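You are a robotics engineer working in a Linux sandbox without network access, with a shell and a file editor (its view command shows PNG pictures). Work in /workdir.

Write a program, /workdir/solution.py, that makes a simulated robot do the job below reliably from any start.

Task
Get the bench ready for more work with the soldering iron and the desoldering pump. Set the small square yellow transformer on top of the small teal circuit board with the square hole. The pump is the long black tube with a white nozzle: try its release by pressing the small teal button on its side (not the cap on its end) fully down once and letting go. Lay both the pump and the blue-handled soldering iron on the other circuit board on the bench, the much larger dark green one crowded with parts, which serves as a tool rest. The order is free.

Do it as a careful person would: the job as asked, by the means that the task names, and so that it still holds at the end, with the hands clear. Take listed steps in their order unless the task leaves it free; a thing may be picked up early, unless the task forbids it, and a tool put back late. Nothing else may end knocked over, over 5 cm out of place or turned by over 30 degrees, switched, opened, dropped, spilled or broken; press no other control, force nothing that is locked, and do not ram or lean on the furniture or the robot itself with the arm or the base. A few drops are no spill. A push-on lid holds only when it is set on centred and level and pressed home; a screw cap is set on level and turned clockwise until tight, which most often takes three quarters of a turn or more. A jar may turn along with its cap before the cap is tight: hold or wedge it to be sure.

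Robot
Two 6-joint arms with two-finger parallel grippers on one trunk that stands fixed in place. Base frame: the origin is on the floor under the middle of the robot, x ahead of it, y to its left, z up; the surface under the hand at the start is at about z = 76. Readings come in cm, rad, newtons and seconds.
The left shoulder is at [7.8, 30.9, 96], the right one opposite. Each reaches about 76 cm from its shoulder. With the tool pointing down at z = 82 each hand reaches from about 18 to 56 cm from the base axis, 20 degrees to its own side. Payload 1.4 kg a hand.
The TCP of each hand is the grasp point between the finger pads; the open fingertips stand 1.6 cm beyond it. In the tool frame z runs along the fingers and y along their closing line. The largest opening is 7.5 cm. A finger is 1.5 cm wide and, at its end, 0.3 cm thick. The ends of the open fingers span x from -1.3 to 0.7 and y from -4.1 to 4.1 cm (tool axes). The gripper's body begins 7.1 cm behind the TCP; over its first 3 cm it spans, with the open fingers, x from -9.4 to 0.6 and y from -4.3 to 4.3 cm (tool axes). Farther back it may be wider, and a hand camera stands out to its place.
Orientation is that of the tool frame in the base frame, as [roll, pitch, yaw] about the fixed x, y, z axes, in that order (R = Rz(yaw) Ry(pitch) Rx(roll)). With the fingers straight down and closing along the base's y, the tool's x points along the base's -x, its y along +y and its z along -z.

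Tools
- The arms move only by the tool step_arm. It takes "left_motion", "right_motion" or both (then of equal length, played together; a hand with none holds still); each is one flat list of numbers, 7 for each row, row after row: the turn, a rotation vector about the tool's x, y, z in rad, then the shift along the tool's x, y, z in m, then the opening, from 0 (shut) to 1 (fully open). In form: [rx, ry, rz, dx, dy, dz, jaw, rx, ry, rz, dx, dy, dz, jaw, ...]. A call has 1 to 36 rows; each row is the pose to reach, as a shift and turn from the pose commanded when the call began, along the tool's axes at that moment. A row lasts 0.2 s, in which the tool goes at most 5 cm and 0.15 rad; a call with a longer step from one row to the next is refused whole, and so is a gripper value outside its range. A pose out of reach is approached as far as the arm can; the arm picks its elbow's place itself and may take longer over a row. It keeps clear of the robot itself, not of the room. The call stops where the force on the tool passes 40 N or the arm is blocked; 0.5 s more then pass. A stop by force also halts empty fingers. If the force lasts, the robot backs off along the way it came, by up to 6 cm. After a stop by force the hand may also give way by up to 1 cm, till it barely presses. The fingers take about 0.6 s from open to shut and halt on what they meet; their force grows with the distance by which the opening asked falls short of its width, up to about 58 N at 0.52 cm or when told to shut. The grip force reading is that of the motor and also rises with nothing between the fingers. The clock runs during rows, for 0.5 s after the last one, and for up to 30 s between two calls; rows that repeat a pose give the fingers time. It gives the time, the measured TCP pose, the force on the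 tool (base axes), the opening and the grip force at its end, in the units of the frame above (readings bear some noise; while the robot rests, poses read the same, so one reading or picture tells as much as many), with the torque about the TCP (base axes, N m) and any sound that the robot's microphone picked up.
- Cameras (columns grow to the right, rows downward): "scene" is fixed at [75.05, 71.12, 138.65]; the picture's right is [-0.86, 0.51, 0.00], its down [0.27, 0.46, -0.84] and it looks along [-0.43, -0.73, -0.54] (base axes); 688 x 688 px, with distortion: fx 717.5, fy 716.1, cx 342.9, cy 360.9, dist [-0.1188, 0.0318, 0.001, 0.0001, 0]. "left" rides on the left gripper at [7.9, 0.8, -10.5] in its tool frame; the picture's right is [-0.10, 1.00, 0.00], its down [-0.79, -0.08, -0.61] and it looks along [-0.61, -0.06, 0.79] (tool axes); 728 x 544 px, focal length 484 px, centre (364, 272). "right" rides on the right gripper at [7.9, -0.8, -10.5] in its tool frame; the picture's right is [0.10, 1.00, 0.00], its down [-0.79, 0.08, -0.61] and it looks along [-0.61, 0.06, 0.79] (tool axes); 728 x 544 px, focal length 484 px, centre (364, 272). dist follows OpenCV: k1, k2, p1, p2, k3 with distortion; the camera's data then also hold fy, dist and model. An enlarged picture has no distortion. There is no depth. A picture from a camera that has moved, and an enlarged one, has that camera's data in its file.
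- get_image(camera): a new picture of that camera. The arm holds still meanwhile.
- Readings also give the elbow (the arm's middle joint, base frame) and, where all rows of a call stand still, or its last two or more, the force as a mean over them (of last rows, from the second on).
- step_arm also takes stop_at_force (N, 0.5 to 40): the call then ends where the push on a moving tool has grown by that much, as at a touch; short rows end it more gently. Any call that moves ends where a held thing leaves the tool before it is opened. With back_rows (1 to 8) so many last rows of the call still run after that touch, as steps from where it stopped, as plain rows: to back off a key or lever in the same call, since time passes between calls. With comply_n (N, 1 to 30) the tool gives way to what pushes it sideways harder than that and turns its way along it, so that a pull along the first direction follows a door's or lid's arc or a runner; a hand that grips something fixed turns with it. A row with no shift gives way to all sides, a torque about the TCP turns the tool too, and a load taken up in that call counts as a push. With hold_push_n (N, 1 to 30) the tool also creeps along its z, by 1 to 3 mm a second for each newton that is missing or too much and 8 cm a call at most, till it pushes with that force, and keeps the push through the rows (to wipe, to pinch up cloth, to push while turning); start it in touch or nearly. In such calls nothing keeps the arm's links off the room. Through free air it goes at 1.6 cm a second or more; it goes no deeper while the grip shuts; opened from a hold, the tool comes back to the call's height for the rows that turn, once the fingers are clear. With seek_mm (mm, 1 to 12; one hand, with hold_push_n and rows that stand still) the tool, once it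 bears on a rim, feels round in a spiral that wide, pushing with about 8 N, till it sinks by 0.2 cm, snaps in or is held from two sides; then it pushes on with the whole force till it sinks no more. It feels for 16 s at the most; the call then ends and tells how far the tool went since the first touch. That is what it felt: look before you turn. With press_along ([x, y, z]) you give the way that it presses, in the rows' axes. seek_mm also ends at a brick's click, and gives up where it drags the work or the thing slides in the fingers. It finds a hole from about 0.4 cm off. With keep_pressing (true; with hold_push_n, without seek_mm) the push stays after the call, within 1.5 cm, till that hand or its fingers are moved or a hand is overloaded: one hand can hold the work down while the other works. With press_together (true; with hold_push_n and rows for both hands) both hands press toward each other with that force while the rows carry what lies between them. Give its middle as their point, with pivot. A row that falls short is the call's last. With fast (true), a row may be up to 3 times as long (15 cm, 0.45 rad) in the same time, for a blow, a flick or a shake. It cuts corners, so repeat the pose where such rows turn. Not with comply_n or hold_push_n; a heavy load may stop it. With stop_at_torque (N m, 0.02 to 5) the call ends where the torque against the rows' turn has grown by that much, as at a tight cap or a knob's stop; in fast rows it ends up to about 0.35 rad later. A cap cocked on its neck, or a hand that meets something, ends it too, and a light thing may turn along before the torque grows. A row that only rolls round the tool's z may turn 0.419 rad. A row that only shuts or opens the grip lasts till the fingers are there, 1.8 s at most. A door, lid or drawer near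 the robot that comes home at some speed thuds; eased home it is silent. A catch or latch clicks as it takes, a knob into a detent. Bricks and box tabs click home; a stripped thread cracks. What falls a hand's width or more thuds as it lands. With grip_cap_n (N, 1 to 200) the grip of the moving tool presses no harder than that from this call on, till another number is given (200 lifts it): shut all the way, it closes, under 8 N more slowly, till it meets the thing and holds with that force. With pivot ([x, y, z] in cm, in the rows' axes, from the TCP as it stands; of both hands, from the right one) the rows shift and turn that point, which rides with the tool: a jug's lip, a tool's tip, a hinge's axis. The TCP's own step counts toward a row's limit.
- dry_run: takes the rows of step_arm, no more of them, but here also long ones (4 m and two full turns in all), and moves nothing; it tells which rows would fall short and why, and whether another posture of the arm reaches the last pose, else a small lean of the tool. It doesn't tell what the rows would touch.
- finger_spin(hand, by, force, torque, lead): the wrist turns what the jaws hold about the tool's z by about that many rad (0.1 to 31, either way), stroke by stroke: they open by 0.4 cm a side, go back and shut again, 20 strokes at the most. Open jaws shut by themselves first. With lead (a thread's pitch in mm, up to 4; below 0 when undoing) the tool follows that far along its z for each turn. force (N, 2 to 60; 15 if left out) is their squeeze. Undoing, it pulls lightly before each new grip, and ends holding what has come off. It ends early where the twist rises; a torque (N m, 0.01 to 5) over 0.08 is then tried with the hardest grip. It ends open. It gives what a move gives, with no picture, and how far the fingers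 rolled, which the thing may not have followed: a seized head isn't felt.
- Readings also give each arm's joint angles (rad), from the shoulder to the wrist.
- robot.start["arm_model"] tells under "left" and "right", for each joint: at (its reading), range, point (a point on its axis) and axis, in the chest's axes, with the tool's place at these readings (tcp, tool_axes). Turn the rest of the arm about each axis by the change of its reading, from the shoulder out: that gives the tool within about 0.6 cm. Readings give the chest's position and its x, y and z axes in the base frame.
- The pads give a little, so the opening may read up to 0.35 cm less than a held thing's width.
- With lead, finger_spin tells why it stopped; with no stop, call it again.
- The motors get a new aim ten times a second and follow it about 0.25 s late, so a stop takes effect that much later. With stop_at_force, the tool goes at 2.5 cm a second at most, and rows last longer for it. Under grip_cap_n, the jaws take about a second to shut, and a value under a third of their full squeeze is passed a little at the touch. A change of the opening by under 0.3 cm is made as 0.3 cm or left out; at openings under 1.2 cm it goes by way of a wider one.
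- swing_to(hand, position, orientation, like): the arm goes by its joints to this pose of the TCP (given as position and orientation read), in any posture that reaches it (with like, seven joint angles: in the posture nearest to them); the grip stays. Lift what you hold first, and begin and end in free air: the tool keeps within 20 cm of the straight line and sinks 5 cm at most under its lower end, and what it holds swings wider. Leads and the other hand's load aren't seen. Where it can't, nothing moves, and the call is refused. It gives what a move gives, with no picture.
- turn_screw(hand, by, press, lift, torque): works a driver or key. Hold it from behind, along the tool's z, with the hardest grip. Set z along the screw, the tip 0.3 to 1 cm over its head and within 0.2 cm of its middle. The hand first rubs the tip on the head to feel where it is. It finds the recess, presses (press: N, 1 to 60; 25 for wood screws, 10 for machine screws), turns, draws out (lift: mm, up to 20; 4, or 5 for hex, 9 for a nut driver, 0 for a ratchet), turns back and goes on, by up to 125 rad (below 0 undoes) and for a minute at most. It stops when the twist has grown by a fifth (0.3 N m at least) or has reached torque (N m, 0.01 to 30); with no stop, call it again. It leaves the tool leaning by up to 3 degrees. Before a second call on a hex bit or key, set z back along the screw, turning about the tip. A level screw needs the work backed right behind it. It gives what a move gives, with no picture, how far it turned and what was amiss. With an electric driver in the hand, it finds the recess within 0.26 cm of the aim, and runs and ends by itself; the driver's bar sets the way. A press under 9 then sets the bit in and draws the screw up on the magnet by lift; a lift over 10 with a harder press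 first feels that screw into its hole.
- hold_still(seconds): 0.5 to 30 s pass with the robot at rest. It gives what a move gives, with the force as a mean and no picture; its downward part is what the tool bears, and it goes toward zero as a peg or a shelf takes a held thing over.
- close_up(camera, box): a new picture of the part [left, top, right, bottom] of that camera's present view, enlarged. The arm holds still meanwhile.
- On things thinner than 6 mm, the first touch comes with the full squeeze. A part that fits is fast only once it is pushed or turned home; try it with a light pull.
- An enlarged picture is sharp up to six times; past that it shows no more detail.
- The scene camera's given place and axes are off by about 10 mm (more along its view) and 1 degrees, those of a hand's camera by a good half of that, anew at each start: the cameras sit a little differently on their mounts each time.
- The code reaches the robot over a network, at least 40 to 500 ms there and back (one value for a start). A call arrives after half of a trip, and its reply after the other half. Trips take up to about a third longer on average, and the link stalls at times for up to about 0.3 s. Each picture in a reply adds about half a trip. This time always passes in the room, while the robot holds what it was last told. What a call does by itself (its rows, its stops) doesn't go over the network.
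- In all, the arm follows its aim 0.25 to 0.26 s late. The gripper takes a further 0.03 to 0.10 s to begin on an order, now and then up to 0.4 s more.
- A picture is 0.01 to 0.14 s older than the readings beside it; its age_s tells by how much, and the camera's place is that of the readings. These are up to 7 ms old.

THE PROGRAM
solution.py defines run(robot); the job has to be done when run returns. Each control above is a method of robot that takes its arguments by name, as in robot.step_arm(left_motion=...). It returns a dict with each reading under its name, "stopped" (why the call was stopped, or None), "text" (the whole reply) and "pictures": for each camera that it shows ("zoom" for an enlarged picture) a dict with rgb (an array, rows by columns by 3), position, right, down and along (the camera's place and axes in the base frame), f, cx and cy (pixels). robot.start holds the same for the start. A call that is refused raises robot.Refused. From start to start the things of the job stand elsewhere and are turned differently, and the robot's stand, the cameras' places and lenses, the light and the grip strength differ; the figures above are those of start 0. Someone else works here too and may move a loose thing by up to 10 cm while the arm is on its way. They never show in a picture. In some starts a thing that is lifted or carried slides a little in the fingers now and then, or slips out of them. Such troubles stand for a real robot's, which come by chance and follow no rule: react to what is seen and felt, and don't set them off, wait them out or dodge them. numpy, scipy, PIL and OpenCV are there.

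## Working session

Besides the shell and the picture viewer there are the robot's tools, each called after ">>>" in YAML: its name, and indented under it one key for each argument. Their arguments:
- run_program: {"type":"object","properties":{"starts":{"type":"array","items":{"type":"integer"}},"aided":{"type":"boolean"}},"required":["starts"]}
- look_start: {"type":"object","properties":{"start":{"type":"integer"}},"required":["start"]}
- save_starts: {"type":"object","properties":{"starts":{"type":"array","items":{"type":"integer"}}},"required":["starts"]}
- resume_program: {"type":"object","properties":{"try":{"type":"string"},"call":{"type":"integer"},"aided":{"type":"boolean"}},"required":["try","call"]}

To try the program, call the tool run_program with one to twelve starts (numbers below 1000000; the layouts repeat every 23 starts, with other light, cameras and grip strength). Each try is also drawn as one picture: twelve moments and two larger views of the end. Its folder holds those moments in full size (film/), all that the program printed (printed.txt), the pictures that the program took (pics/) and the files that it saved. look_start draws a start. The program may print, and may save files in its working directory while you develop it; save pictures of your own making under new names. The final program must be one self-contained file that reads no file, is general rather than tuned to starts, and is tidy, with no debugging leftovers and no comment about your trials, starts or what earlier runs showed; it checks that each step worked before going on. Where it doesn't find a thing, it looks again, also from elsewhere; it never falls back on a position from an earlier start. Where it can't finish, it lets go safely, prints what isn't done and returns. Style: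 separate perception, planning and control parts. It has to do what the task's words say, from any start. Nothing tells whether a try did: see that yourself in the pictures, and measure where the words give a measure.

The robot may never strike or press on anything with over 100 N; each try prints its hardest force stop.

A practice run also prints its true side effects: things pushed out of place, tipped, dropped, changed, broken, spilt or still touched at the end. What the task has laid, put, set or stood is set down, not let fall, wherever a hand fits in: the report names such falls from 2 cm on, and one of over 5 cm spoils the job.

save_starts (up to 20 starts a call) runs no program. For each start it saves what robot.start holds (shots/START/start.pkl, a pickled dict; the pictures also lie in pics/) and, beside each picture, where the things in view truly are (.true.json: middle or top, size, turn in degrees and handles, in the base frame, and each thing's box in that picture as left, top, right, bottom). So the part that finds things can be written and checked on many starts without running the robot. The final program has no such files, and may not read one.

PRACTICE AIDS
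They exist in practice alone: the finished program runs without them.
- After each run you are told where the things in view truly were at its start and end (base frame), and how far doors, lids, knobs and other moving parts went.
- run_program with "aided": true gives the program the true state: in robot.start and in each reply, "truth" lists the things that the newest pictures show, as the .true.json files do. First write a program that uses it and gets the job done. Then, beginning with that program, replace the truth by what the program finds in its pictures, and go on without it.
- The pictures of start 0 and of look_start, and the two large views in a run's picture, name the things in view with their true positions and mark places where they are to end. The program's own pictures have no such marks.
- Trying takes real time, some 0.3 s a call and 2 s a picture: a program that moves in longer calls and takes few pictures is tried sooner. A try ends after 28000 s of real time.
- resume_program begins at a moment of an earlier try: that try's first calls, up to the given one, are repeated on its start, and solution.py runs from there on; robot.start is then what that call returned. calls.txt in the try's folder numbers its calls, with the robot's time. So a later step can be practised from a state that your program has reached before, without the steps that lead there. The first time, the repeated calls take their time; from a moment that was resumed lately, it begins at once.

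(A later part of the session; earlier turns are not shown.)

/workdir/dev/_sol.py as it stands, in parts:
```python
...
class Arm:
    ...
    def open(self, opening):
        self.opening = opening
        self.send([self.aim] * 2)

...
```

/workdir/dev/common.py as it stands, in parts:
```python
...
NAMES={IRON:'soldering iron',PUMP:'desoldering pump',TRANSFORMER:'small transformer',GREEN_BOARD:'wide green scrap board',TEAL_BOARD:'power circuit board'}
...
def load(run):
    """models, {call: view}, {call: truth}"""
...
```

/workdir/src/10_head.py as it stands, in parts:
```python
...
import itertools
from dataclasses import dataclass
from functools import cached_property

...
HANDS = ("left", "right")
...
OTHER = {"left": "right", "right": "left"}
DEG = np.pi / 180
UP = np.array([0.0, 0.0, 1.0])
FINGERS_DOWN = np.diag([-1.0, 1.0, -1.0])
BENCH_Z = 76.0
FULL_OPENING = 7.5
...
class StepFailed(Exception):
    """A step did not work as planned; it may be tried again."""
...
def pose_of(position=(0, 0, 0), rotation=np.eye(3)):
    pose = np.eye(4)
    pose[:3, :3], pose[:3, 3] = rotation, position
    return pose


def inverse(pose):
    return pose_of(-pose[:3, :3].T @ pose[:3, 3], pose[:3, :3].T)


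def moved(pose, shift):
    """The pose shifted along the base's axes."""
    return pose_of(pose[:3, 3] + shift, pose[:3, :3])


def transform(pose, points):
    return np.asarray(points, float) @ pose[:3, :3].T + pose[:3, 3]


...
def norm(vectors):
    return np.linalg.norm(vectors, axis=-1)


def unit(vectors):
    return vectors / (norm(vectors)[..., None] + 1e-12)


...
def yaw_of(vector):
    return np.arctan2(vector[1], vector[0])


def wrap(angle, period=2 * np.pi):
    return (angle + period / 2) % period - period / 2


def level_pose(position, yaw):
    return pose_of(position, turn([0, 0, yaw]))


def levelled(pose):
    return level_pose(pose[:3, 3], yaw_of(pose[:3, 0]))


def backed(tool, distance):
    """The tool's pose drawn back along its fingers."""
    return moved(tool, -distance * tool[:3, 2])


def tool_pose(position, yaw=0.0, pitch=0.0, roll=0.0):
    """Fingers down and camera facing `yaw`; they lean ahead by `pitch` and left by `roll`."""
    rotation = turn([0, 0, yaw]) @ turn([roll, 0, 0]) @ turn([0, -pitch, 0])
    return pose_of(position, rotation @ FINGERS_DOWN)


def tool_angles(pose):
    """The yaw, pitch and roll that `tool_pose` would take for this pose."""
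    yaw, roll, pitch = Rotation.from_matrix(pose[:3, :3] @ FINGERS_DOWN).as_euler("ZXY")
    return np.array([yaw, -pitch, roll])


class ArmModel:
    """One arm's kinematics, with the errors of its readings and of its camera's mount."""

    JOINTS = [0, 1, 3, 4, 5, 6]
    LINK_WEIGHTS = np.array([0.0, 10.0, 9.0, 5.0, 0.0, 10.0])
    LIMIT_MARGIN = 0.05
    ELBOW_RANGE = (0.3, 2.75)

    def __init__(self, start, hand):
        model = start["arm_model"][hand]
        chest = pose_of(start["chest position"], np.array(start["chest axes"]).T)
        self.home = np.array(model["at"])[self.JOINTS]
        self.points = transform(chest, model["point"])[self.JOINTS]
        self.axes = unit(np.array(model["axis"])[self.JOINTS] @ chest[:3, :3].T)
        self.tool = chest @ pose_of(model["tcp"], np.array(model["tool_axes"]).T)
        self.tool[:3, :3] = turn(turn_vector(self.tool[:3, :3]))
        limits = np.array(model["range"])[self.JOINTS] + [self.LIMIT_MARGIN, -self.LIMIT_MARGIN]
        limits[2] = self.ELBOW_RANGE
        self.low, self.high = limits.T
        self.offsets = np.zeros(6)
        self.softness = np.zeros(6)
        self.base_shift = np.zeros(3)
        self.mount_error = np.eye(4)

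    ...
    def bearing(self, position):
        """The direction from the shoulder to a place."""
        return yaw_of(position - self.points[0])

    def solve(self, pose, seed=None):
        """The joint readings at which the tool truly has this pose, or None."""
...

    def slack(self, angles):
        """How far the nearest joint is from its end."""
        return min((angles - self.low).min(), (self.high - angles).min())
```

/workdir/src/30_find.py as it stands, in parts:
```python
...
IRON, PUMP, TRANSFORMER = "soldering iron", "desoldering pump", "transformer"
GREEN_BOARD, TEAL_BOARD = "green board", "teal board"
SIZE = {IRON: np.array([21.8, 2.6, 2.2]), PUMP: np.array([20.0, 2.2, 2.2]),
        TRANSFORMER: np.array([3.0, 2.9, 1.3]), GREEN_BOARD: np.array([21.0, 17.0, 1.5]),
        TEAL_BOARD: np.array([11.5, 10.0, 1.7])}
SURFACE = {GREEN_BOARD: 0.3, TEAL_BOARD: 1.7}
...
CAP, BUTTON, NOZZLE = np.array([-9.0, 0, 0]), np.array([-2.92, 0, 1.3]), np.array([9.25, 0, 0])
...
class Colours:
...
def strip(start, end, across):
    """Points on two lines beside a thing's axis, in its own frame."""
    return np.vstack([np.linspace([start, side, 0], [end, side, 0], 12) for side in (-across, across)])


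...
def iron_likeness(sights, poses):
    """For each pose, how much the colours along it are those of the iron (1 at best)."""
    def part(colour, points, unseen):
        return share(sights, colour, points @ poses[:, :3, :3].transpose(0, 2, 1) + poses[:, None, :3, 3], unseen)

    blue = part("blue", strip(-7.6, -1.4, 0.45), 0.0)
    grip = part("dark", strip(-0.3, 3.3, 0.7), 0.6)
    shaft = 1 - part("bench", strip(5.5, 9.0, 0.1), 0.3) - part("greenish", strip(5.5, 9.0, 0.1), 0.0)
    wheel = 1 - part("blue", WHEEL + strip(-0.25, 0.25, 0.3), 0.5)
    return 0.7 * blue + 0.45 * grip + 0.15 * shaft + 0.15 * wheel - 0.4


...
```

View /workdir/dev/m.jpg

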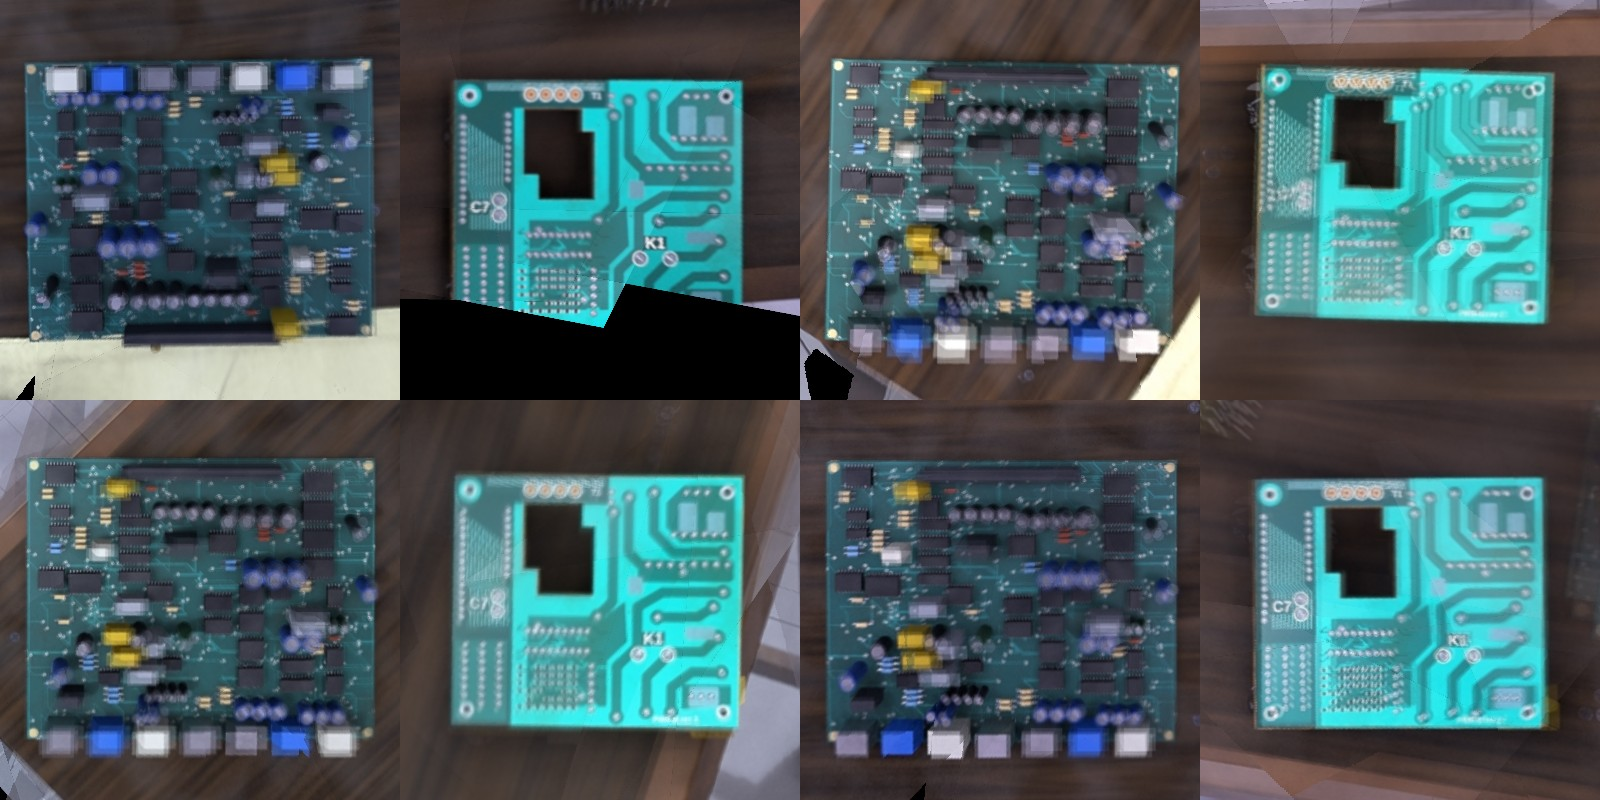

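```bash
cd /workdir && python - <<'E'
s=open('src/30_find.py').read()
s=s.replace('''    blue = part("blue", strip(-7.6, -1.4, 0.45), 0.0)
    grip = part("dark", strip(-0.3, 3.3, 0.7), 0.6)
''','''    blue = part("blue", strip(-7.6, -1.4, 0.4) + 0.65 * UP, 0.0)
    grip = part("dark", strip(-0.6, 3.0, 0.7) + 0.5 * UP, 0.6)
''')
open('src/30_find.py','w').write(s)
E
cat > src/40_plan.py <<'E'
# ----------------------------------------------------------------------------------------------
# Planning
# ----------------------------------------------------------------------------------------------

GOALS = {IRON: GREEN_BOARD, PUMP: GREEN_BOARD, TRANSFORMER: TEAL_BOARD}
GRIP_WIDTH = {IRON: 2.1, PUMP: 2.2, TRANSFORMER: 2.9}
APPROACH_GAP = 2.0
TIP_CLEARANCE = 0.2
HOVER = 3.5
CARRY_HEIGHT = 4.5
TOOL_LANE = 2.7
TRANSFORMER_SPOT = np.array([1.2, -1.2, 0.0])


def hand_balls(opening):
    """Balls (x, y, z, radius) in the tool frame that cover the fingers, the hand and its camera."""
    balls = []
    for z, radius in ((1.45, 0.22), (0.5, 0.35), (-0.7, 0.45), (-2.0, 0.65), (-3.6, 0.95), (-5.5, 1.25)):
        for x in np.linspace(0.55 - 0.7 * radius, 0.88 * z - 2.1 + 0.7 * radius, 4):
            balls += [(x, side * (opening / 2 + radius), z, radius) for side in (-1, 1)]
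    balls += [(x, y, -8.5, 2.2) for x in (-1.4, -4.4, -7.4) for y in (-5, -2.5, 0, 2.5, 5)]
    balls += [(-4.4, 0, -12, 3.8), (-4.4, 0, -16.5, 5.5), (-4.4, 0, -20, 5.5), (-4.4, 0, -24, 5.0)]
    return np.array(balls + [(3.5, 0, -11, 1.0), (8.3, 0, -11, 1.8)])


def placed(tool, balls):
    return np.column_stack([transform(tool, balls[:, :3]), balls[:, 3]])


def gap_to_things(balls, places):
    gaps = [norm(np.maximum(abs(transform(inverse(levelled(pose)), balls[:, :3])) - SIZE[name] / 2, 0)) - balls[:, 3]
            for name, pose in places.items()]
    return np.min(gaps, initial=np.inf)


def gap_to_bench(balls):
    return (balls[:, 2] - balls[:, 3]).min() - BENCH_Z


def gap_between(first, second):
    return (norm(first[:, None, :3] - second[:, :3]) - first[:, None, 3] - second[:, 3]).min()


def without(places, *names):
    return {name: pose for name, pose in places.items() if name not in names}


def steps(first, last, step):
    """Angles from `first` to `last` degrees."""
    return np.arange(first, last + step / 2, step) * DEG


def strain(model, tool):
    """A cost that grows as the hand turns from the way its arm points."""
    return 0.3 * (wrap(tool_angles(tool)[0] - model.bearing(tool[:3, 3])) / (90 * DEG)) ** 4


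def cheapest(options, feasible, what):
    """The first option, in the order of cost, that is feasible. An option begins with its cost."""
    for option in sorted(options, key=lambda option: option[0]):
        if feasible(*option[1:]):
            return option
    raise StepFailed(f"there is no way to {what}")


@dataclass(frozen=True)
class Grip:
    """Where a hand takes a thing: how far along it, facing its front or back, how it leans and how deep it goes."""

    along: float
    facing: float
    pitch: float
    roll: float
    depth: float = 0.0

    @cached_property
    def pose(self):
        return backed(tool_pose((self.along, 0, 0), self.facing, self.pitch, self.roll), self.depth)

    def on(self, thing):
        """The tool's pose on a lying thing."""
        spot = transform(thing, [self.along, 0, 0])
        return backed(tool_pose(spot, yaw_of(thing[:3, 0]) + self.facing, self.pitch, self.roll), self.depth)

    def deepest(self, name, opening):
        """This grip with the fingertips just over what the thing lies on."""
        tips = placed(replace(self, depth=0.0).pose, hand_balls(opening)[:8])
        rise = TIP_CLEARANCE - SIZE[name][2] / 2 - (tips[:, 2] - tips[:, 3]).min()
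        return replace(self, depth=rise / np.cos(self.pitch) / np.cos(self.roll))


def raised(tool, name, held):
    """The tool's pose straight above or below, with the held thing at carrying height."""
    return moved(tool, (BENCH_Z + CARRY_HEIGHT + SIZE[name][2] / 2 - (tool @ held)[2, 3]) * UP)


def plan_vantages(model, target, distance, turns):
    """Poses from which the hand's camera sees the target just above the fingers."""
    poses = []
    ahead = pose_of(np.array([-7.9, 0, 10.5]) - distance * np.array([-np.sin(29 * DEG), 0, np.cos(29 * DEG)]))
    for turned in turns:
        for lean in sorted(steps(-20, 45, 5), key=abs):
            pose = tool_pose(target, model.bearing(target) + turned, lean * np.cos(turned), -lean * np.sin(turned)) @ ahead
            pose = moved(pose, max(0, 5.5 - gap_to_bench(placed(pose, hand_balls(FULL_OPENING)))) * UP)
            if model.reaches(pose):
                poses.append(pose)
                break
    return poses


def plan_grasp(models, name, places, spots):
    """The hand and grip for a lying thing; `spots` gives the cost of each place along it."""
    thing, opening = places[name], GRIP_WIDTH[name] + APPROACH_GAP
    others = {other: pose for other, pose in without(places, name).items() if not lies_on(thing, other, pose, 0)}
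    balls, options = hand_balls(opening), []
    for facing, pitch, roll in itertools.product((0, np.pi), steps(-20, 50, 5), steps(-30, 30, 5)):
        shape = Grip(0.0, facing, pitch, roll).deepest(name, opening)
        for along, cost in spots.items():
            grip = replace(shape, along=along)
            tool = grip.on(thing)
            cost += (pitch / (30 * DEG)) ** 2 + (roll / (12 * DEG)) ** 2
            cost += 5 * max(0, 0.5 - gap_to_things(placed(tool, balls), others))
            options += [(cost + strain(model, tool) + 0.3 * (hand == "left"), hand, grip)
                        for hand, model in models.items() if model.may_reach(tool)]

    def feasible(hand, grip):
        tool = grip.on(thing)
        return models[hand].reaches(tool, backed(tool, HOVER), moved(tool, CARRY_HEIGHT * UP)) and (
            name == PUMP or can_set_down(hand, grip.along, grip.facing, grip.pitch))

    @cache
    def can_set_down(hand, *grip):
        return set_down_cost(models[hand], name, Grip(*grip, 0.0), places) < np.inf

    return cheapest(options, feasible, f"grasp the {name}")[1:]


def lies_on(thing, board_name, board, margin):
    """Whether the thing's middle is over the board, at least `margin` from its edges."""
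    return board_name in SURFACE and all(
        abs(transform(inverse(board), thing[:3, 3])[:2]) < SIZE[board_name][:2] / 2 - margin)


def resting_places(name, places):
    """Poses in which the thing may lie on its board, with their costs."""
    board = places[GOALS[name]]
    board = moved(board, (BENCH_Z + SURFACE[GOALS[name]] + SIZE[name][2] / 2 - board[2, 3]) * UP)
    if name == TRANSFORMER:
        return [(0.0, board @ level_pose(TRANSFORMER_SPOT, yaw)) for yaw in steps(0, 345, 15)]
    body, options = np.column_stack([strip(-10, 10, 0)[:12], np.full(12, 1.1)]), []
    for yaw, lane in itertools.product(steps(0, 345, 15), TOOL_LANE * np.linspace(-1.75, 1.75, 15)):
        pose = board @ level_pose((0, 0, 0), yaw) @ pose_of((0, lane, 0))
        cost = 3 * abs(np.sin(yaw)) + 0.8 * abs(abs(lane) - TOOL_LANE)
        cost += 4 * max(0, 2.4 - gap_to_things(placed(pose, body), without(places, name, *SURFACE)))
        if name == IRON:
            start = yaw_of(places[IRON][:3, 0])
            cost += abs(wrap(yaw_of(pose[:3, 0]) - start)) / np.pi + 0.7 * pose[1, 0]
            cost += 0.1 * (pose[:3, 3] - board[:3, 3]) @ [-1, 1, 0]
        options.append((cost, pose))
    return options


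def plan_set_down(model, name, grip, places):
    """The cost of laying the held thing on its board, and the tool's pose when it lies on the board's face."""
    options = []
    shapes = [replace(grip, roll=roll).deepest(name, GRIP_WIDTH[name]) for roll in steps(-30, 30, 6)]
    for (cost, pose), shape in itertools.product(resting_places(name, places), shapes):
        tool = pose @ shape.pose
        if cost < 8 and model.may_reach(tool):
            options.append((cost + (shape.roll / (18 * DEG)) ** 2 + strain(model, tool), tool))
    return cheapest(options, lambda tool: model.reaches(tool, moved(tool, 5 * UP)), f"set the {name} down")


def set_down_cost(model, name, grip, places):
    try:
        return plan_set_down(model, name, grip, places)[0]
    except StepFailed:
        return np.inf


def plan_meeting(holder, helper, now, held, grips, opening, places):
    """Where the holder keeps the pump so that the helper reaches one of the grips, and that grip.

    `now` is the holder's pose, `held` the pump's pose in its frame, and `grips` come with their costs.
    """
    own, other = hand_balls(GRIP_WIDTH[PUMP]), hand_balls(opening)
    grips = [(cost, grip) for cost, grip in grips
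             if min(gap_between(own, placed(backed(held @ grip.pose, back), other)) for back in (0, 2, 4)) > 0.7]
    stations = [now]
    for x, yaw, roll, height in itertools.product((38, 45, 52), steps(-120, 120, 20), steps(-90, 90, 10), (0, 2, 4)):
        tool = tool_pose((0, 0, 0), yaw, np.arcsin(np.sign(-held[0, 0]) * held[2, 0]), 0.98 * roll)
        stations.append(moved(raised(tool, PUMP, held), [x - (tool @ held)[0, 3], -(tool @ held)[1, 3], height]))
    options = []
    for index, station in enumerate(stations):
        pump = station @ held
        base = 0.4 * (index > 0) + strain(holder, station) + max(0, station[2, 3] - raised(station, PUMP, held)[2, 3])
        for cost, grip in grips if holder.may_reach(station) else []:
            tool = pump @ grip.pose
            options.append((base + cost + 2 * (1 + station[2, 2]) ** 2 + 2 * (1 + tool[2, 2]) ** 2, index, grip))

    def clear(balls):
        return min(gap_to_bench(balls) - 1.0, gap_to_things(balls, without(places, PUMP))) > 0.7

    @cache
    def can_hold(index):
        return index == 0 or clear(placed(stations[index], own)) and holder.reaches(stations[index], slack=0.15)

    def feasible(index, grip):
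        tool = stations[index] @ held @ grip.pose
        return (can_hold(index) and helper.may_reach(tool) and abs(tool_angles(tool)[2]) < 88 * DEG
                and clear(placed(tool, other)) and helper.reaches(tool, backed(tool, 2 * HOVER), slack=0.2))

    _, index, grip = cheapest(options, feasible, "bring both hands to the pump")
    return stations[index], grip


def button_grips():
    """Grips, in the pump's frame, with one pad on the button and the other on the tube behind it."""
    return [((pitch / (30 * DEG)) ** 2, Grip(BUTTON[0] - 0.5 * np.cos(facing), facing, pitch, roll, 0.3))
            for facing, pitch, roll in itertools.product((0, np.pi), steps(0, 30, 15), (-np.pi / 2, np.pi / 2))]


def takeover_grips(model, places):
    """Grips, in the pump's frame, near its middle, from which this arm can lay it on its board."""
    grips = []
    for (facing, along), pitch in itertools.product(((0, -0.7), (np.pi, 1.4)), steps(0, 30, 15)):
        cost = (pitch / (30 * DEG)) ** 2 + set_down_cost(model, PUMP, Grip(along, facing, pitch, 0.0), places)
        if cost < np.inf:
            grips += [(cost, Grip(along, facing, pitch, roll, 0.85)) for roll in steps(-90, 90, 30)]
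    return grips


E
python - <<'E'
s=open('/workdir/src/10_head.py').read()
s=s.replace("from dataclasses import dataclass","from dataclasses import dataclass, replace").replace("from functools import cached_property","from functools import cache, cached_property")
a=s.index('    def slack(self')
s=s[:a]+'''    def may_reach(self, pose):
        """A quick test that rules out poses too far away or turned too far."""
        wrist = transform(pose, self.wrist)
        sideways = np.array([self.points[0, 1] - wrist[1], wrist[0] - self.points[0, 0], 0])
        return norm(wrist - self.points[0]) < self.LONGEST and unit(sideways) @ pose[:3, 1] > -0.45

    def reaches(self, *poses, slack=0.03):
        """Whether the arm gets to all these poses with `slack` left in each joint."""
        angles = None
        for pose in poses:
            angles = self.solve(pose, angles)
            if angles is None or min((angles - self.low).min(), (self.high - angles).min()) < slack:
                return False
        return True


'''
s=s.replace('''    ELBOW_RANGE = (0.3, 2.75)
''','''    ELBOW_RANGE = (0.3, 2.75)
    LONGEST = 60.0
''')
s=s.replace('''        limits = np.array(model["range"])''','''        self.wrist = transform(inverse(self.tool), self.points[5]) - [0, 0, 3.5]
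        limits = np.array(model["range"])''')
s=s.replace('''    yaw, roll, pitch = Rotation.from_matrix(pose[:3, :3] @ FINGERS_DOWN).as_euler("ZXY")
    return np.array([yaw, -pitch, roll])''','''    return np.array([np.arctan2(-pose[0, 1], pose[1, 1]), np.arctan2(-pose[2, 0], -pose[2, 2]),
                     np.arcsin(np.clip(pose[2, 1], -1, 1))])''')
open('/workdir/src/10_head.py','w').write(s)
E
cd dev; cat >> common.py <<'E'
import json
def layout(s):
    st=pickle.load(open(f'/workdir/shots/{s}/start.pkl','rb')); T={}
    for k in (s,s+23,s-23):
        for f in glob.glob(f'/workdir/shots/{k}/pics/*.true.json'):
            for t in json.load(open(f))['things']: T.setdefault(t['name'],t)
    P={n:level_pose(T[k]['centre'],T[k]['yaw']*DEG) for n,k in NAMES.items() if k in T}
    z=-np.array(T['pump release button']['axis']); x=P[PUMP][:3,0]; y=unit(np.cross(z,x)); P[PUMP][:3,:3]=np.c_[x,y,np.cross(x,y)]
    return {h:ArmModel(st,h) for h in HANDS},P
def show(t): return f'({t[0,3]:.0f},{t[1,3]:.0f},{t[2,3]:.1f}|'+','.join(f'{a:.0f}' for a in tool_angles(t)/DEG)+')'
def showg(g): return f'G({g.along:.1f},{g.facing/DEG:.0f},{g.pitch/DEG:.0f},{g.roll/DEG:.0f})'
E
cat > plan.py <<'E'
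from common import *
for s in map(int,sys.argv[1:]):
    M,P=layout(s); t=time.time(); o=[str(s)]
    try:
        h,g=plan_grasp(M,IRON,P,{0:0,1:.3,-1:.3}); c,tool=plan_set_down(M[h],IRON,g,P)
        o+=['I',h[0],showg(g),show(tool),f'{c:.1f}',f'[{time.time()-t:.0f}s]']; t=time.time()
        P[IRON]=tool@inverse(replace(g,roll=tool_angles(tool)[2]).pose)
        h,g=plan_grasp(M,PUMP,P,{4:0,5:.3,3:.3}); tool=g.on(P[PUMP]); held=inverse(tool)@P[PUMP]
        o+=['P',h[0],showg(g),f'[{time.time()-t:.0f}s]']; t=time.time()
        st,b=plan_meeting(M[h],M[OTHER[h]],raised(tool,PUMP,held),held,button_grips(),5.0,P)
        o+=['M',show(st),showg(b),show(st@held@b.pose),f'[{time.time()-t:.0f}s]']; t=time.time()
        c=set_down_cost(M[h],PUMP,g,P); o+=[f'own {c:.1f}']
        if c>3:
            s2,g=plan_meeting(M[h],M[OTHER[h]],st,held,takeover_grips(M[OTHER[h]],P),4.4,P); h=OTHER[h]
            o+=['H','same' if s2 is st else show(s2),showg(g)]
        c,tool=plan_set_down(M[h],PUMP,g,P); o+=[show(tool),f'{c:.1f}',f'[{time.time()-t:.0f}s]']
        h,g=plan_grasp(M,TRANSFORMER,P,{0:0}); o+=['T',h[0],showg(g)]
    except (StepFailed,KeyError) as e: o+=[str(e)]
    print(*o,flush=True)
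E
export OMP_NUM_THREADS=1 OPENBLAS_NUM_THREADS=1; timeout 500 python plan.py $(seq 0 11) > a.txt 2>&1 & timeout 500 python plan.py $(seq 12 22) > b.txt 2>&1; wait; cat a.txt b.txt
```

```text
0 I r G(0.0,0,10,0) (45,-37,78.2|-95,10,0) -0.2 [1s] P r G(4.0,180,0,0) [1s] M (41,-2,82.0|20,-0,59) G(-2.4,180,0,-90) (47,1,81.7|20,0,-61) [0s] own 0.3 (40,-32,78.2|-95,-0,0) 0.3 [0s] T l G(0.0,180,0,0)
1 I r G(0.0,180,30,0) (45,-22,78.2|96,30,0) -0.2 [1s] P l G(4.0,180,0,0) [1s] M (39,4,83.9|-120,-0,69) G(-3.4,0,30,90) (36,-3,83.8|60,30,51) [2s] own inf there is no way to bring both hands to the pump
2 I r G(0.0,180,30,0) (47,-16,78.2|86,30,0) -0.5 [1s] P l G(4.0,0,0,0) [1s] M (36,-3,82.2|-120,-0,39) G(-2.4,180,15,90) (39,2,81.9|60,15,21) [1s] own 5.7 H (39,-4,82.4|-80,-0,0) G(1.4,180,0,-30) (42,-17,78.2|86,-0,0) 0.1 [2s] T r G(0.0,180,5,0)
3 I r G(0.0,0,25,5) (45,-29,78.2|32,25,0) 0.2 [1s] P r G(4.0,180,5,0) [1s] M (48,-2,82.0|20,5,59) G(-2.4,180,0,-90) (54,1,81.7|20,0,-61) [0s] own 0.0 (39,-27,78.2|32,5,0) 0.0 [0s] T l G(0.0,0,0,0)
4 I r G(0.0,180,40,0) (45,-27,78.1|46,40,0) -0.6 [1s] P l G(4.0,0,10,0) [1s] M (36,-3,82.2|-120,10,39) G(-2.4,180,15,90) (39,2,81.9|60,15,21) [1s] own 2.8 (43,-20,78.6|46,10,-24) 2.8 [0s] T l G(0.0,180,0,0)
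5 I r G(0.0,0,10,0) (43,-26,78.2|-91,10,0) -0.0 [1s] P l G(4.0,0,0,0) [1s] M (56,1,81.9|-0,-0,-69) G(-3.4,0,0,90) (49,-0,81.7|0,-0,66) [0s] own inf H same G(-0.7,0,0,60) (37,-27,78.2|89,-0,0) 0.2 [1s] T l G(0.0,180,0,0)
6 I r G(0.0,180,15,5) (42,-28,78.2|-9,15,0) -0.1 [1s] P l G(4.0,0,15,0) [1s] M (40,-3,82.0|-40,15,59) G(-2.4,180,0,90) (36,2,81.9|140,0,2) [1s] own 5.7 H (41,-2,82.1|-40,15,-49) G(-0.7,0,15,60) (42,-23,78.2|-9,15,0) 0.0 [1s] T l G(0.0,180,0,0)
7 I l G(0.0,0,25,-5) (43,-22,78.6|10,25,-24) 3.0 [1s] P l G(4.0,180,0,0) [1s] M (39,4,83.9|-120,-0,69) G(-3.4,0,30,90) (36,-3,83.8|60,30,51) [2s] own inf there is no way to bring both hands to the pump
8 I r G(0.0,180,25,5) (46,-22,78.2|89,25,0) -0.3 [1s] P l G(4.0,0,10,0) [0s] M (36,-3,82.2|-120,10,39) G(-2.4,180,15,90) (39,2,81.9|60,15,21) [1s] own inf H (41,-2,82.1|-40,10,-49) G(-0.7,0,15,60) (41,-23,78.2|89,15,0) 0.2 [1s] T r G(0.0,0,15,0)
9 I r G(0.0,180,0,0) (38,-27,78.2|2,-0,0) -0.1 [1s] P l G(4.0,0,0,0) [0s] M (36,-3,82.2|-120,-0,39) G(-2.4,180,15,90) (39,2,81.9|60,15,21) [1s] own 1.3 (33,-21,78.4|-178,-0,12) 1.3 [0s] T l G(0.0,180,0,0)
10 I r G(0.0,0,20,0) (46,-37,78.2|56,20,0) 0.6 [1s] P l G(4.0,0,10,5) [1s] M (49,-0,82.0|-20,10,-69) G(-3.4,0,0,90) (42,1,81.8|-20,0,59) [0s] own inf H (41,-2,82.1|-40,10,-59) G(1.4,180,0,-60) (41,-35,78.2|56,-0,0) 0.1 [1s] T l G(0.0,180,0,0)
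11 I r G(0.0,0,10,0) (45,-27,78.2|-111,10,0) 0.4 [1s] P l G(4.0,0,0,0) [0s] M (56,1,81.9|-0,-0,-69) G(-3.4,0,0,90) (49,-0,81.7|-0,0,65) [0s] own 4.6 H same G(-0.7,0,0,60) (39,-26,78.2|69,-0,0) 0.1 [1s] T r G(0.0,0,0,0)
12 I r G(1.0,180,25,5) (47,-32,78.2|37,25,0) -0.5 [1s] P l G(4.0,0,10,0) [1s] M (36,-3,82.2|-120,10,39) G(-2.4,180,15,90) (39,2,81.9|60,15,21) [1s] own 6.1 H (41,-2,82.1|-40,10,-49) G(-0.7,0,15,60) (44,-27,78.2|37,15,0) 0.0 [1s] T l G(0.0,0,0,0)
13 I r G(0.0,0,25,0) (38,-16,78.2|-72,25,0) -0.0 [1s] P l G(4.0,0,0,0) [1s] M (36,-3,82.2|-120,-0,39) G(-2.4,180,15,90) (39,2,81.9|60,15,21) [1s] own inf H (39,-4,82.4|-80,-0,0) G(1.4,180,0,-30) (34,-19,78.2|108,-0,0) 0.3 [2s] T l G(0.0,0,0,0)
14 I r G(0.0,0,5,0) (36,-38,78.2|36,5,0) 0.4 [1s] P r G(4.0,180,0,0) [1s] M (41,-2,82.0|20,-0,59) G(-2.4,180,0,-90) (47,1,81.7|20,0,-61) [0s] own 0.0 (29,-36,78.2|36,-0,0) 0.0 [0s] T r G(0.0,0,0,0)
15 I r G(0.0,0,15,0) (39,-29,78.2|-91,15,0) -0.1 [1s] P l G(4.0,0,0,0) [1s] M (36,-3,82.2|-120,-0,39) G(-2.4,180,15,90) (39,2,81.9|60,15,21) [1s] own inf H (39,-4,82.4|-80,-0,0) G(1.4,180,0,-30) (34,-30,78.2|89,-0,0) 0.3 [2s] T l G(0.0,180,0,0)
16 I r G(0.0,0,15,0) (42,-26,78.2|8,15,0) -0.2 [1s] P l G(4.0,0,0,0) [1s] M (56,1,81.9|-0,-0,-69) G(-3.4,0,0,90) (49,-0,81.7|-0,-0,66) [0s] own 1.8 (37,-20,78.5|-172,-0,18) 1.8 [0s] T r G(0.0,0,5,0)
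17 I r G(0.0,180,30,0) (40,-31,78.2|94,30,0) 0.6 [1s] P r G(4.0,180,15,0) [1s] M (42,-3,82.0|40,15,59) G(-2.4,180,0,-90) (47,2,81.7|40,0,-61) [0s] own 1.1 (34,-26,78.2|-86,15,0) 1.1 [0s] T r G(0.0,180,15,-5)
18 I r G(0.0,180,30,5) (54,-31,78.3|102,30,-6) 0.3 [1s] P l G(4.0,0,15,5) [1s] M (38,-4,82.0|-80,15,69) G(-2.4,180,0,90) (38,2,81.9|100,0,-3) [1s] own inf H (49,-0,82.1|-20,15,-59) G(-0.7,0,0,90) (49,-31,78.2|-78,-0,0) 0.2 [1s] T r G(0.0,0,15,0)
19 I r G(0.0,0,0,0) (44,-30,78.2|-108,-0,0) 0.5 [1s] P r G(4.0,180,0,0) [0s] M (41,-2,82.0|20,-0,59) G(-2.4,180,0,-90) (47,1,81.7|20,0,-61) [0s] own 0.2 (38,-32,78.2|72,-0,0) 0.2 [0s] T l G(0.0,180,0,0)
20 I r G(0.0,180,25,5) (48,-22,78.2|94,25,0) -0.2 [1s] P l G(4.0,0,0,0) [0s] M (36,-3,82.2|-120,-0,39) G(-2.4,180,15,90) (39,2,81.9|60,15,21) [1s] own inf H (39,-4,82.4|-80,-0,0) G(1.4,180,0,-30) (43,-23,78.2|94,-0,0) 0.2 [2s] T l G(0.0,180,0,0)
21 I r G(0.0,0,20,5) (42,-17,78.2|30,20,0) 0.1 [1s] P l G(4.0,0,0,0) [1s] M (56,1,83.9|-0,-0,-69) G(-3.4,0,0,90) (49,-0,83.7|0,0,70) [1s] own 0.5 (36,-15,78.3|-150,-0,6) 0.5 [0s] T l G(0.0,180,0,0)
22 I r G(0.0,180,15,5) (39,-24,78.2|19,15,0) -0.4 [1s] P r G(4.0,180,20,0) [1s] M (42,-3,82.0|40,20,59) G(-2.4,180,0,-90) (47,2,81.7|40,0,-61) [0s] own 0.0 (33,-21,78.2|19,20,0) 0.0 [0s] T l G(0.0,180,0,0)
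```

```bash
cd /workdir && python - <<'E'
s=open('src/40_plan.py').read()
s=s.replace('''        return backed(tool_pose((self.along, 0, 0), self.facing, self.pitch, self.roll), self.depth)

    def on(self, thing):
        """The tool's pose on a lying thing."""
        spot = transform(thing, [self.along, 0, 0])
        return backed(tool_pose(spot, yaw_of(thing[:3, 0]) + self.facing, self.pitch, self.roll), self.depth)
''','''        """The tool's pose in the thing's frame."""
        return self.on(np.eye(4))

    def on(self, thing):
        """The tool's pose on a lying thing."""
        pad = tool_pose(transform(thing, [self.along, 0, 0]), yaw_of(thing[:3, 0]) + self.facing, self.pitch, self.roll)
        return pad @ pose_of((-PAD_MIDDLE, 0, -self.depth))
''')
s=s.replace("APPROACH_GAP = 2.0\n","APPROACH_GAP = 2.0\nPAD_MIDDLE = -0.5\n")
s=s.replace("Grip(BUTTON[0] - 0.5 * np.cos(facing), facing, pitch, roll, 0.3)","Grip(BUTTON[0], facing, pitch, roll, 0.4)")
s=s.replace("((0, -0.7), (np.pi, 1.4))","((0, -0.3), (np.pi, 0.8))")
s=s.replace('''    grips = [(cost, grip) for cost, grip in grips
             if min(''','''    grips = [(cost, grip) for cost, grip in grips if (held @ grip.pose)[2, 2] < 0.15
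             and min(''')
s=s.replace("steps(-120, 120, 20), steps(-90, 90, 10), (0, 2, 4)","steps(-60, 60, 15), steps(-88, 88, 8), (0, 1, 2.5, 4.5)").replace("0.98 * roll","roll").replace("(38, 45, 52)","(35, 42, 49)")
s=s.replace('''        base = 0.4 * (index > 0) + strain(holder, station) + max(0, station[2, 3] - raised(station, PUMP, held)[2, 3])
''','''        base = 0.6 * (index > 0) + pump[1, 0] ** 2 + max(0, station[2, 3] - raised(station, PUMP, held)[2, 3] - 0.5)
''')
open('src/40_plan.py','w').write(s)
E
cd dev; sed -i 's/{4:0,5:.3,3:.3}/{5:0,4:.5,6:.5}/' plan.py
export OMP_NUM_THREADS=1 OPENBLAS_NUM_THREADS=1; timeout 500 python plan.py 0 1 2 4 5 > a.txt 2>&1 & timeout 500 python plan.py 7 10 13 18 21 22 > b.txt 2>&1; wait; cat a.txt b.txt | sed 's/ I .* P / P /'
```

```text
0 P r G(5.0,180,0,0) [1s] M (30,-1,82.0|-0,-0,56) G(-2.9,180,0,-90) (37,0,81.8|-0,0,-63) [0s] own 0.3 (40,-31,78.2|-95,-0,0) 0.3 [0s] T l G(0.0,180,0,0)
1 P l G(5.0,180,0,0) [1s] there is no way to bring both hands to the pump
2 P l G(5.0,0,0,0) [1s] M (40,1,82.0|-0,-0,-56) G(-2.9,0,0,90) (32,-0,81.8|-0,-0,64) [0s] own 5.7 H same G(-0.3,0,0,60) (42,-16,78.2|86,-0,0) 0.1 [1s] T r G(0.0,180,5,0)
4 P l G(5.0,0,10,0) [1s] M (39,1,82.1|-0,10,-56) G(-2.9,0,0,90) (32,-0,81.8|0,0,63) [0s] own 2.8 (43,-19,78.6|46,10,-24) 2.8 [0s] T l G(0.0,180,0,0)
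5 P l G(5.0,0,0,0) [1s] M (40,1,82.9|-0,-0,-64) G(-2.9,0,0,90) (32,-0,82.7|0,-0,71) [0s] own inf H (40,1,82.0|-0,-0,-56) G(-0.3,0,0,60) (37,-27,78.2|89,-0,0) 0.2 [1s] T r G(0.0,180,15,0)
7 P l G(5.0,180,0,0) [1s] there is no way to bring both hands to the pump
10 P l G(5.0,0,10,5) [1s] M (39,1,82.0|-0,10,-64) G(-2.9,0,0,90) (32,-0,81.8|0,0,64) [0s] own inf H same G(-0.3,0,0,60) (41,-34,78.2|56,-0,0) 0.1 [1s] T l G(0.0,180,0,0)
13 P r G(5.0,180,15,-5) [1s] M (29,-1,82.2|-0,15,56) G(-2.9,180,0,-90) (37,0,81.8|-0,0,-58) [0s] own 0.4 (35,-24,78.2|108,15,0) 0.4 [0s] T l G(0.0,0,0,0)
18 P l G(5.0,0,15,5) [1s] M (39,1,82.2|-0,15,-56) G(-2.9,0,0,90) (32,-0,81.8|-0,-0,59) [0s] own inf H same G(-0.3,0,0,90) (49,-31,78.2|-78,-0,0) 0.2 [1s] T r G(0.0,0,10,0)
21 P l G(5.0,0,0,0) [1s] M (40,1,82.8|-0,-0,-72) G(-2.9,0,0,90) (32,-0,82.8|0,0,67) [0s] own 0.5 (35,-15,78.3|-150,-0,6) 0.5 [0s] T l G(0.0,180,0,0)
22 P r G(5.0,180,15,0) [1s] M (29,-1,82.1|-0,15,56) G(-2.9,180,0,-90) (37,0,81.8|-0,0,-64) [0s] own 0.0 (32,-21,78.2|19,15,0) 0.0 [0s] T l G(0.0,180,0,0)
```

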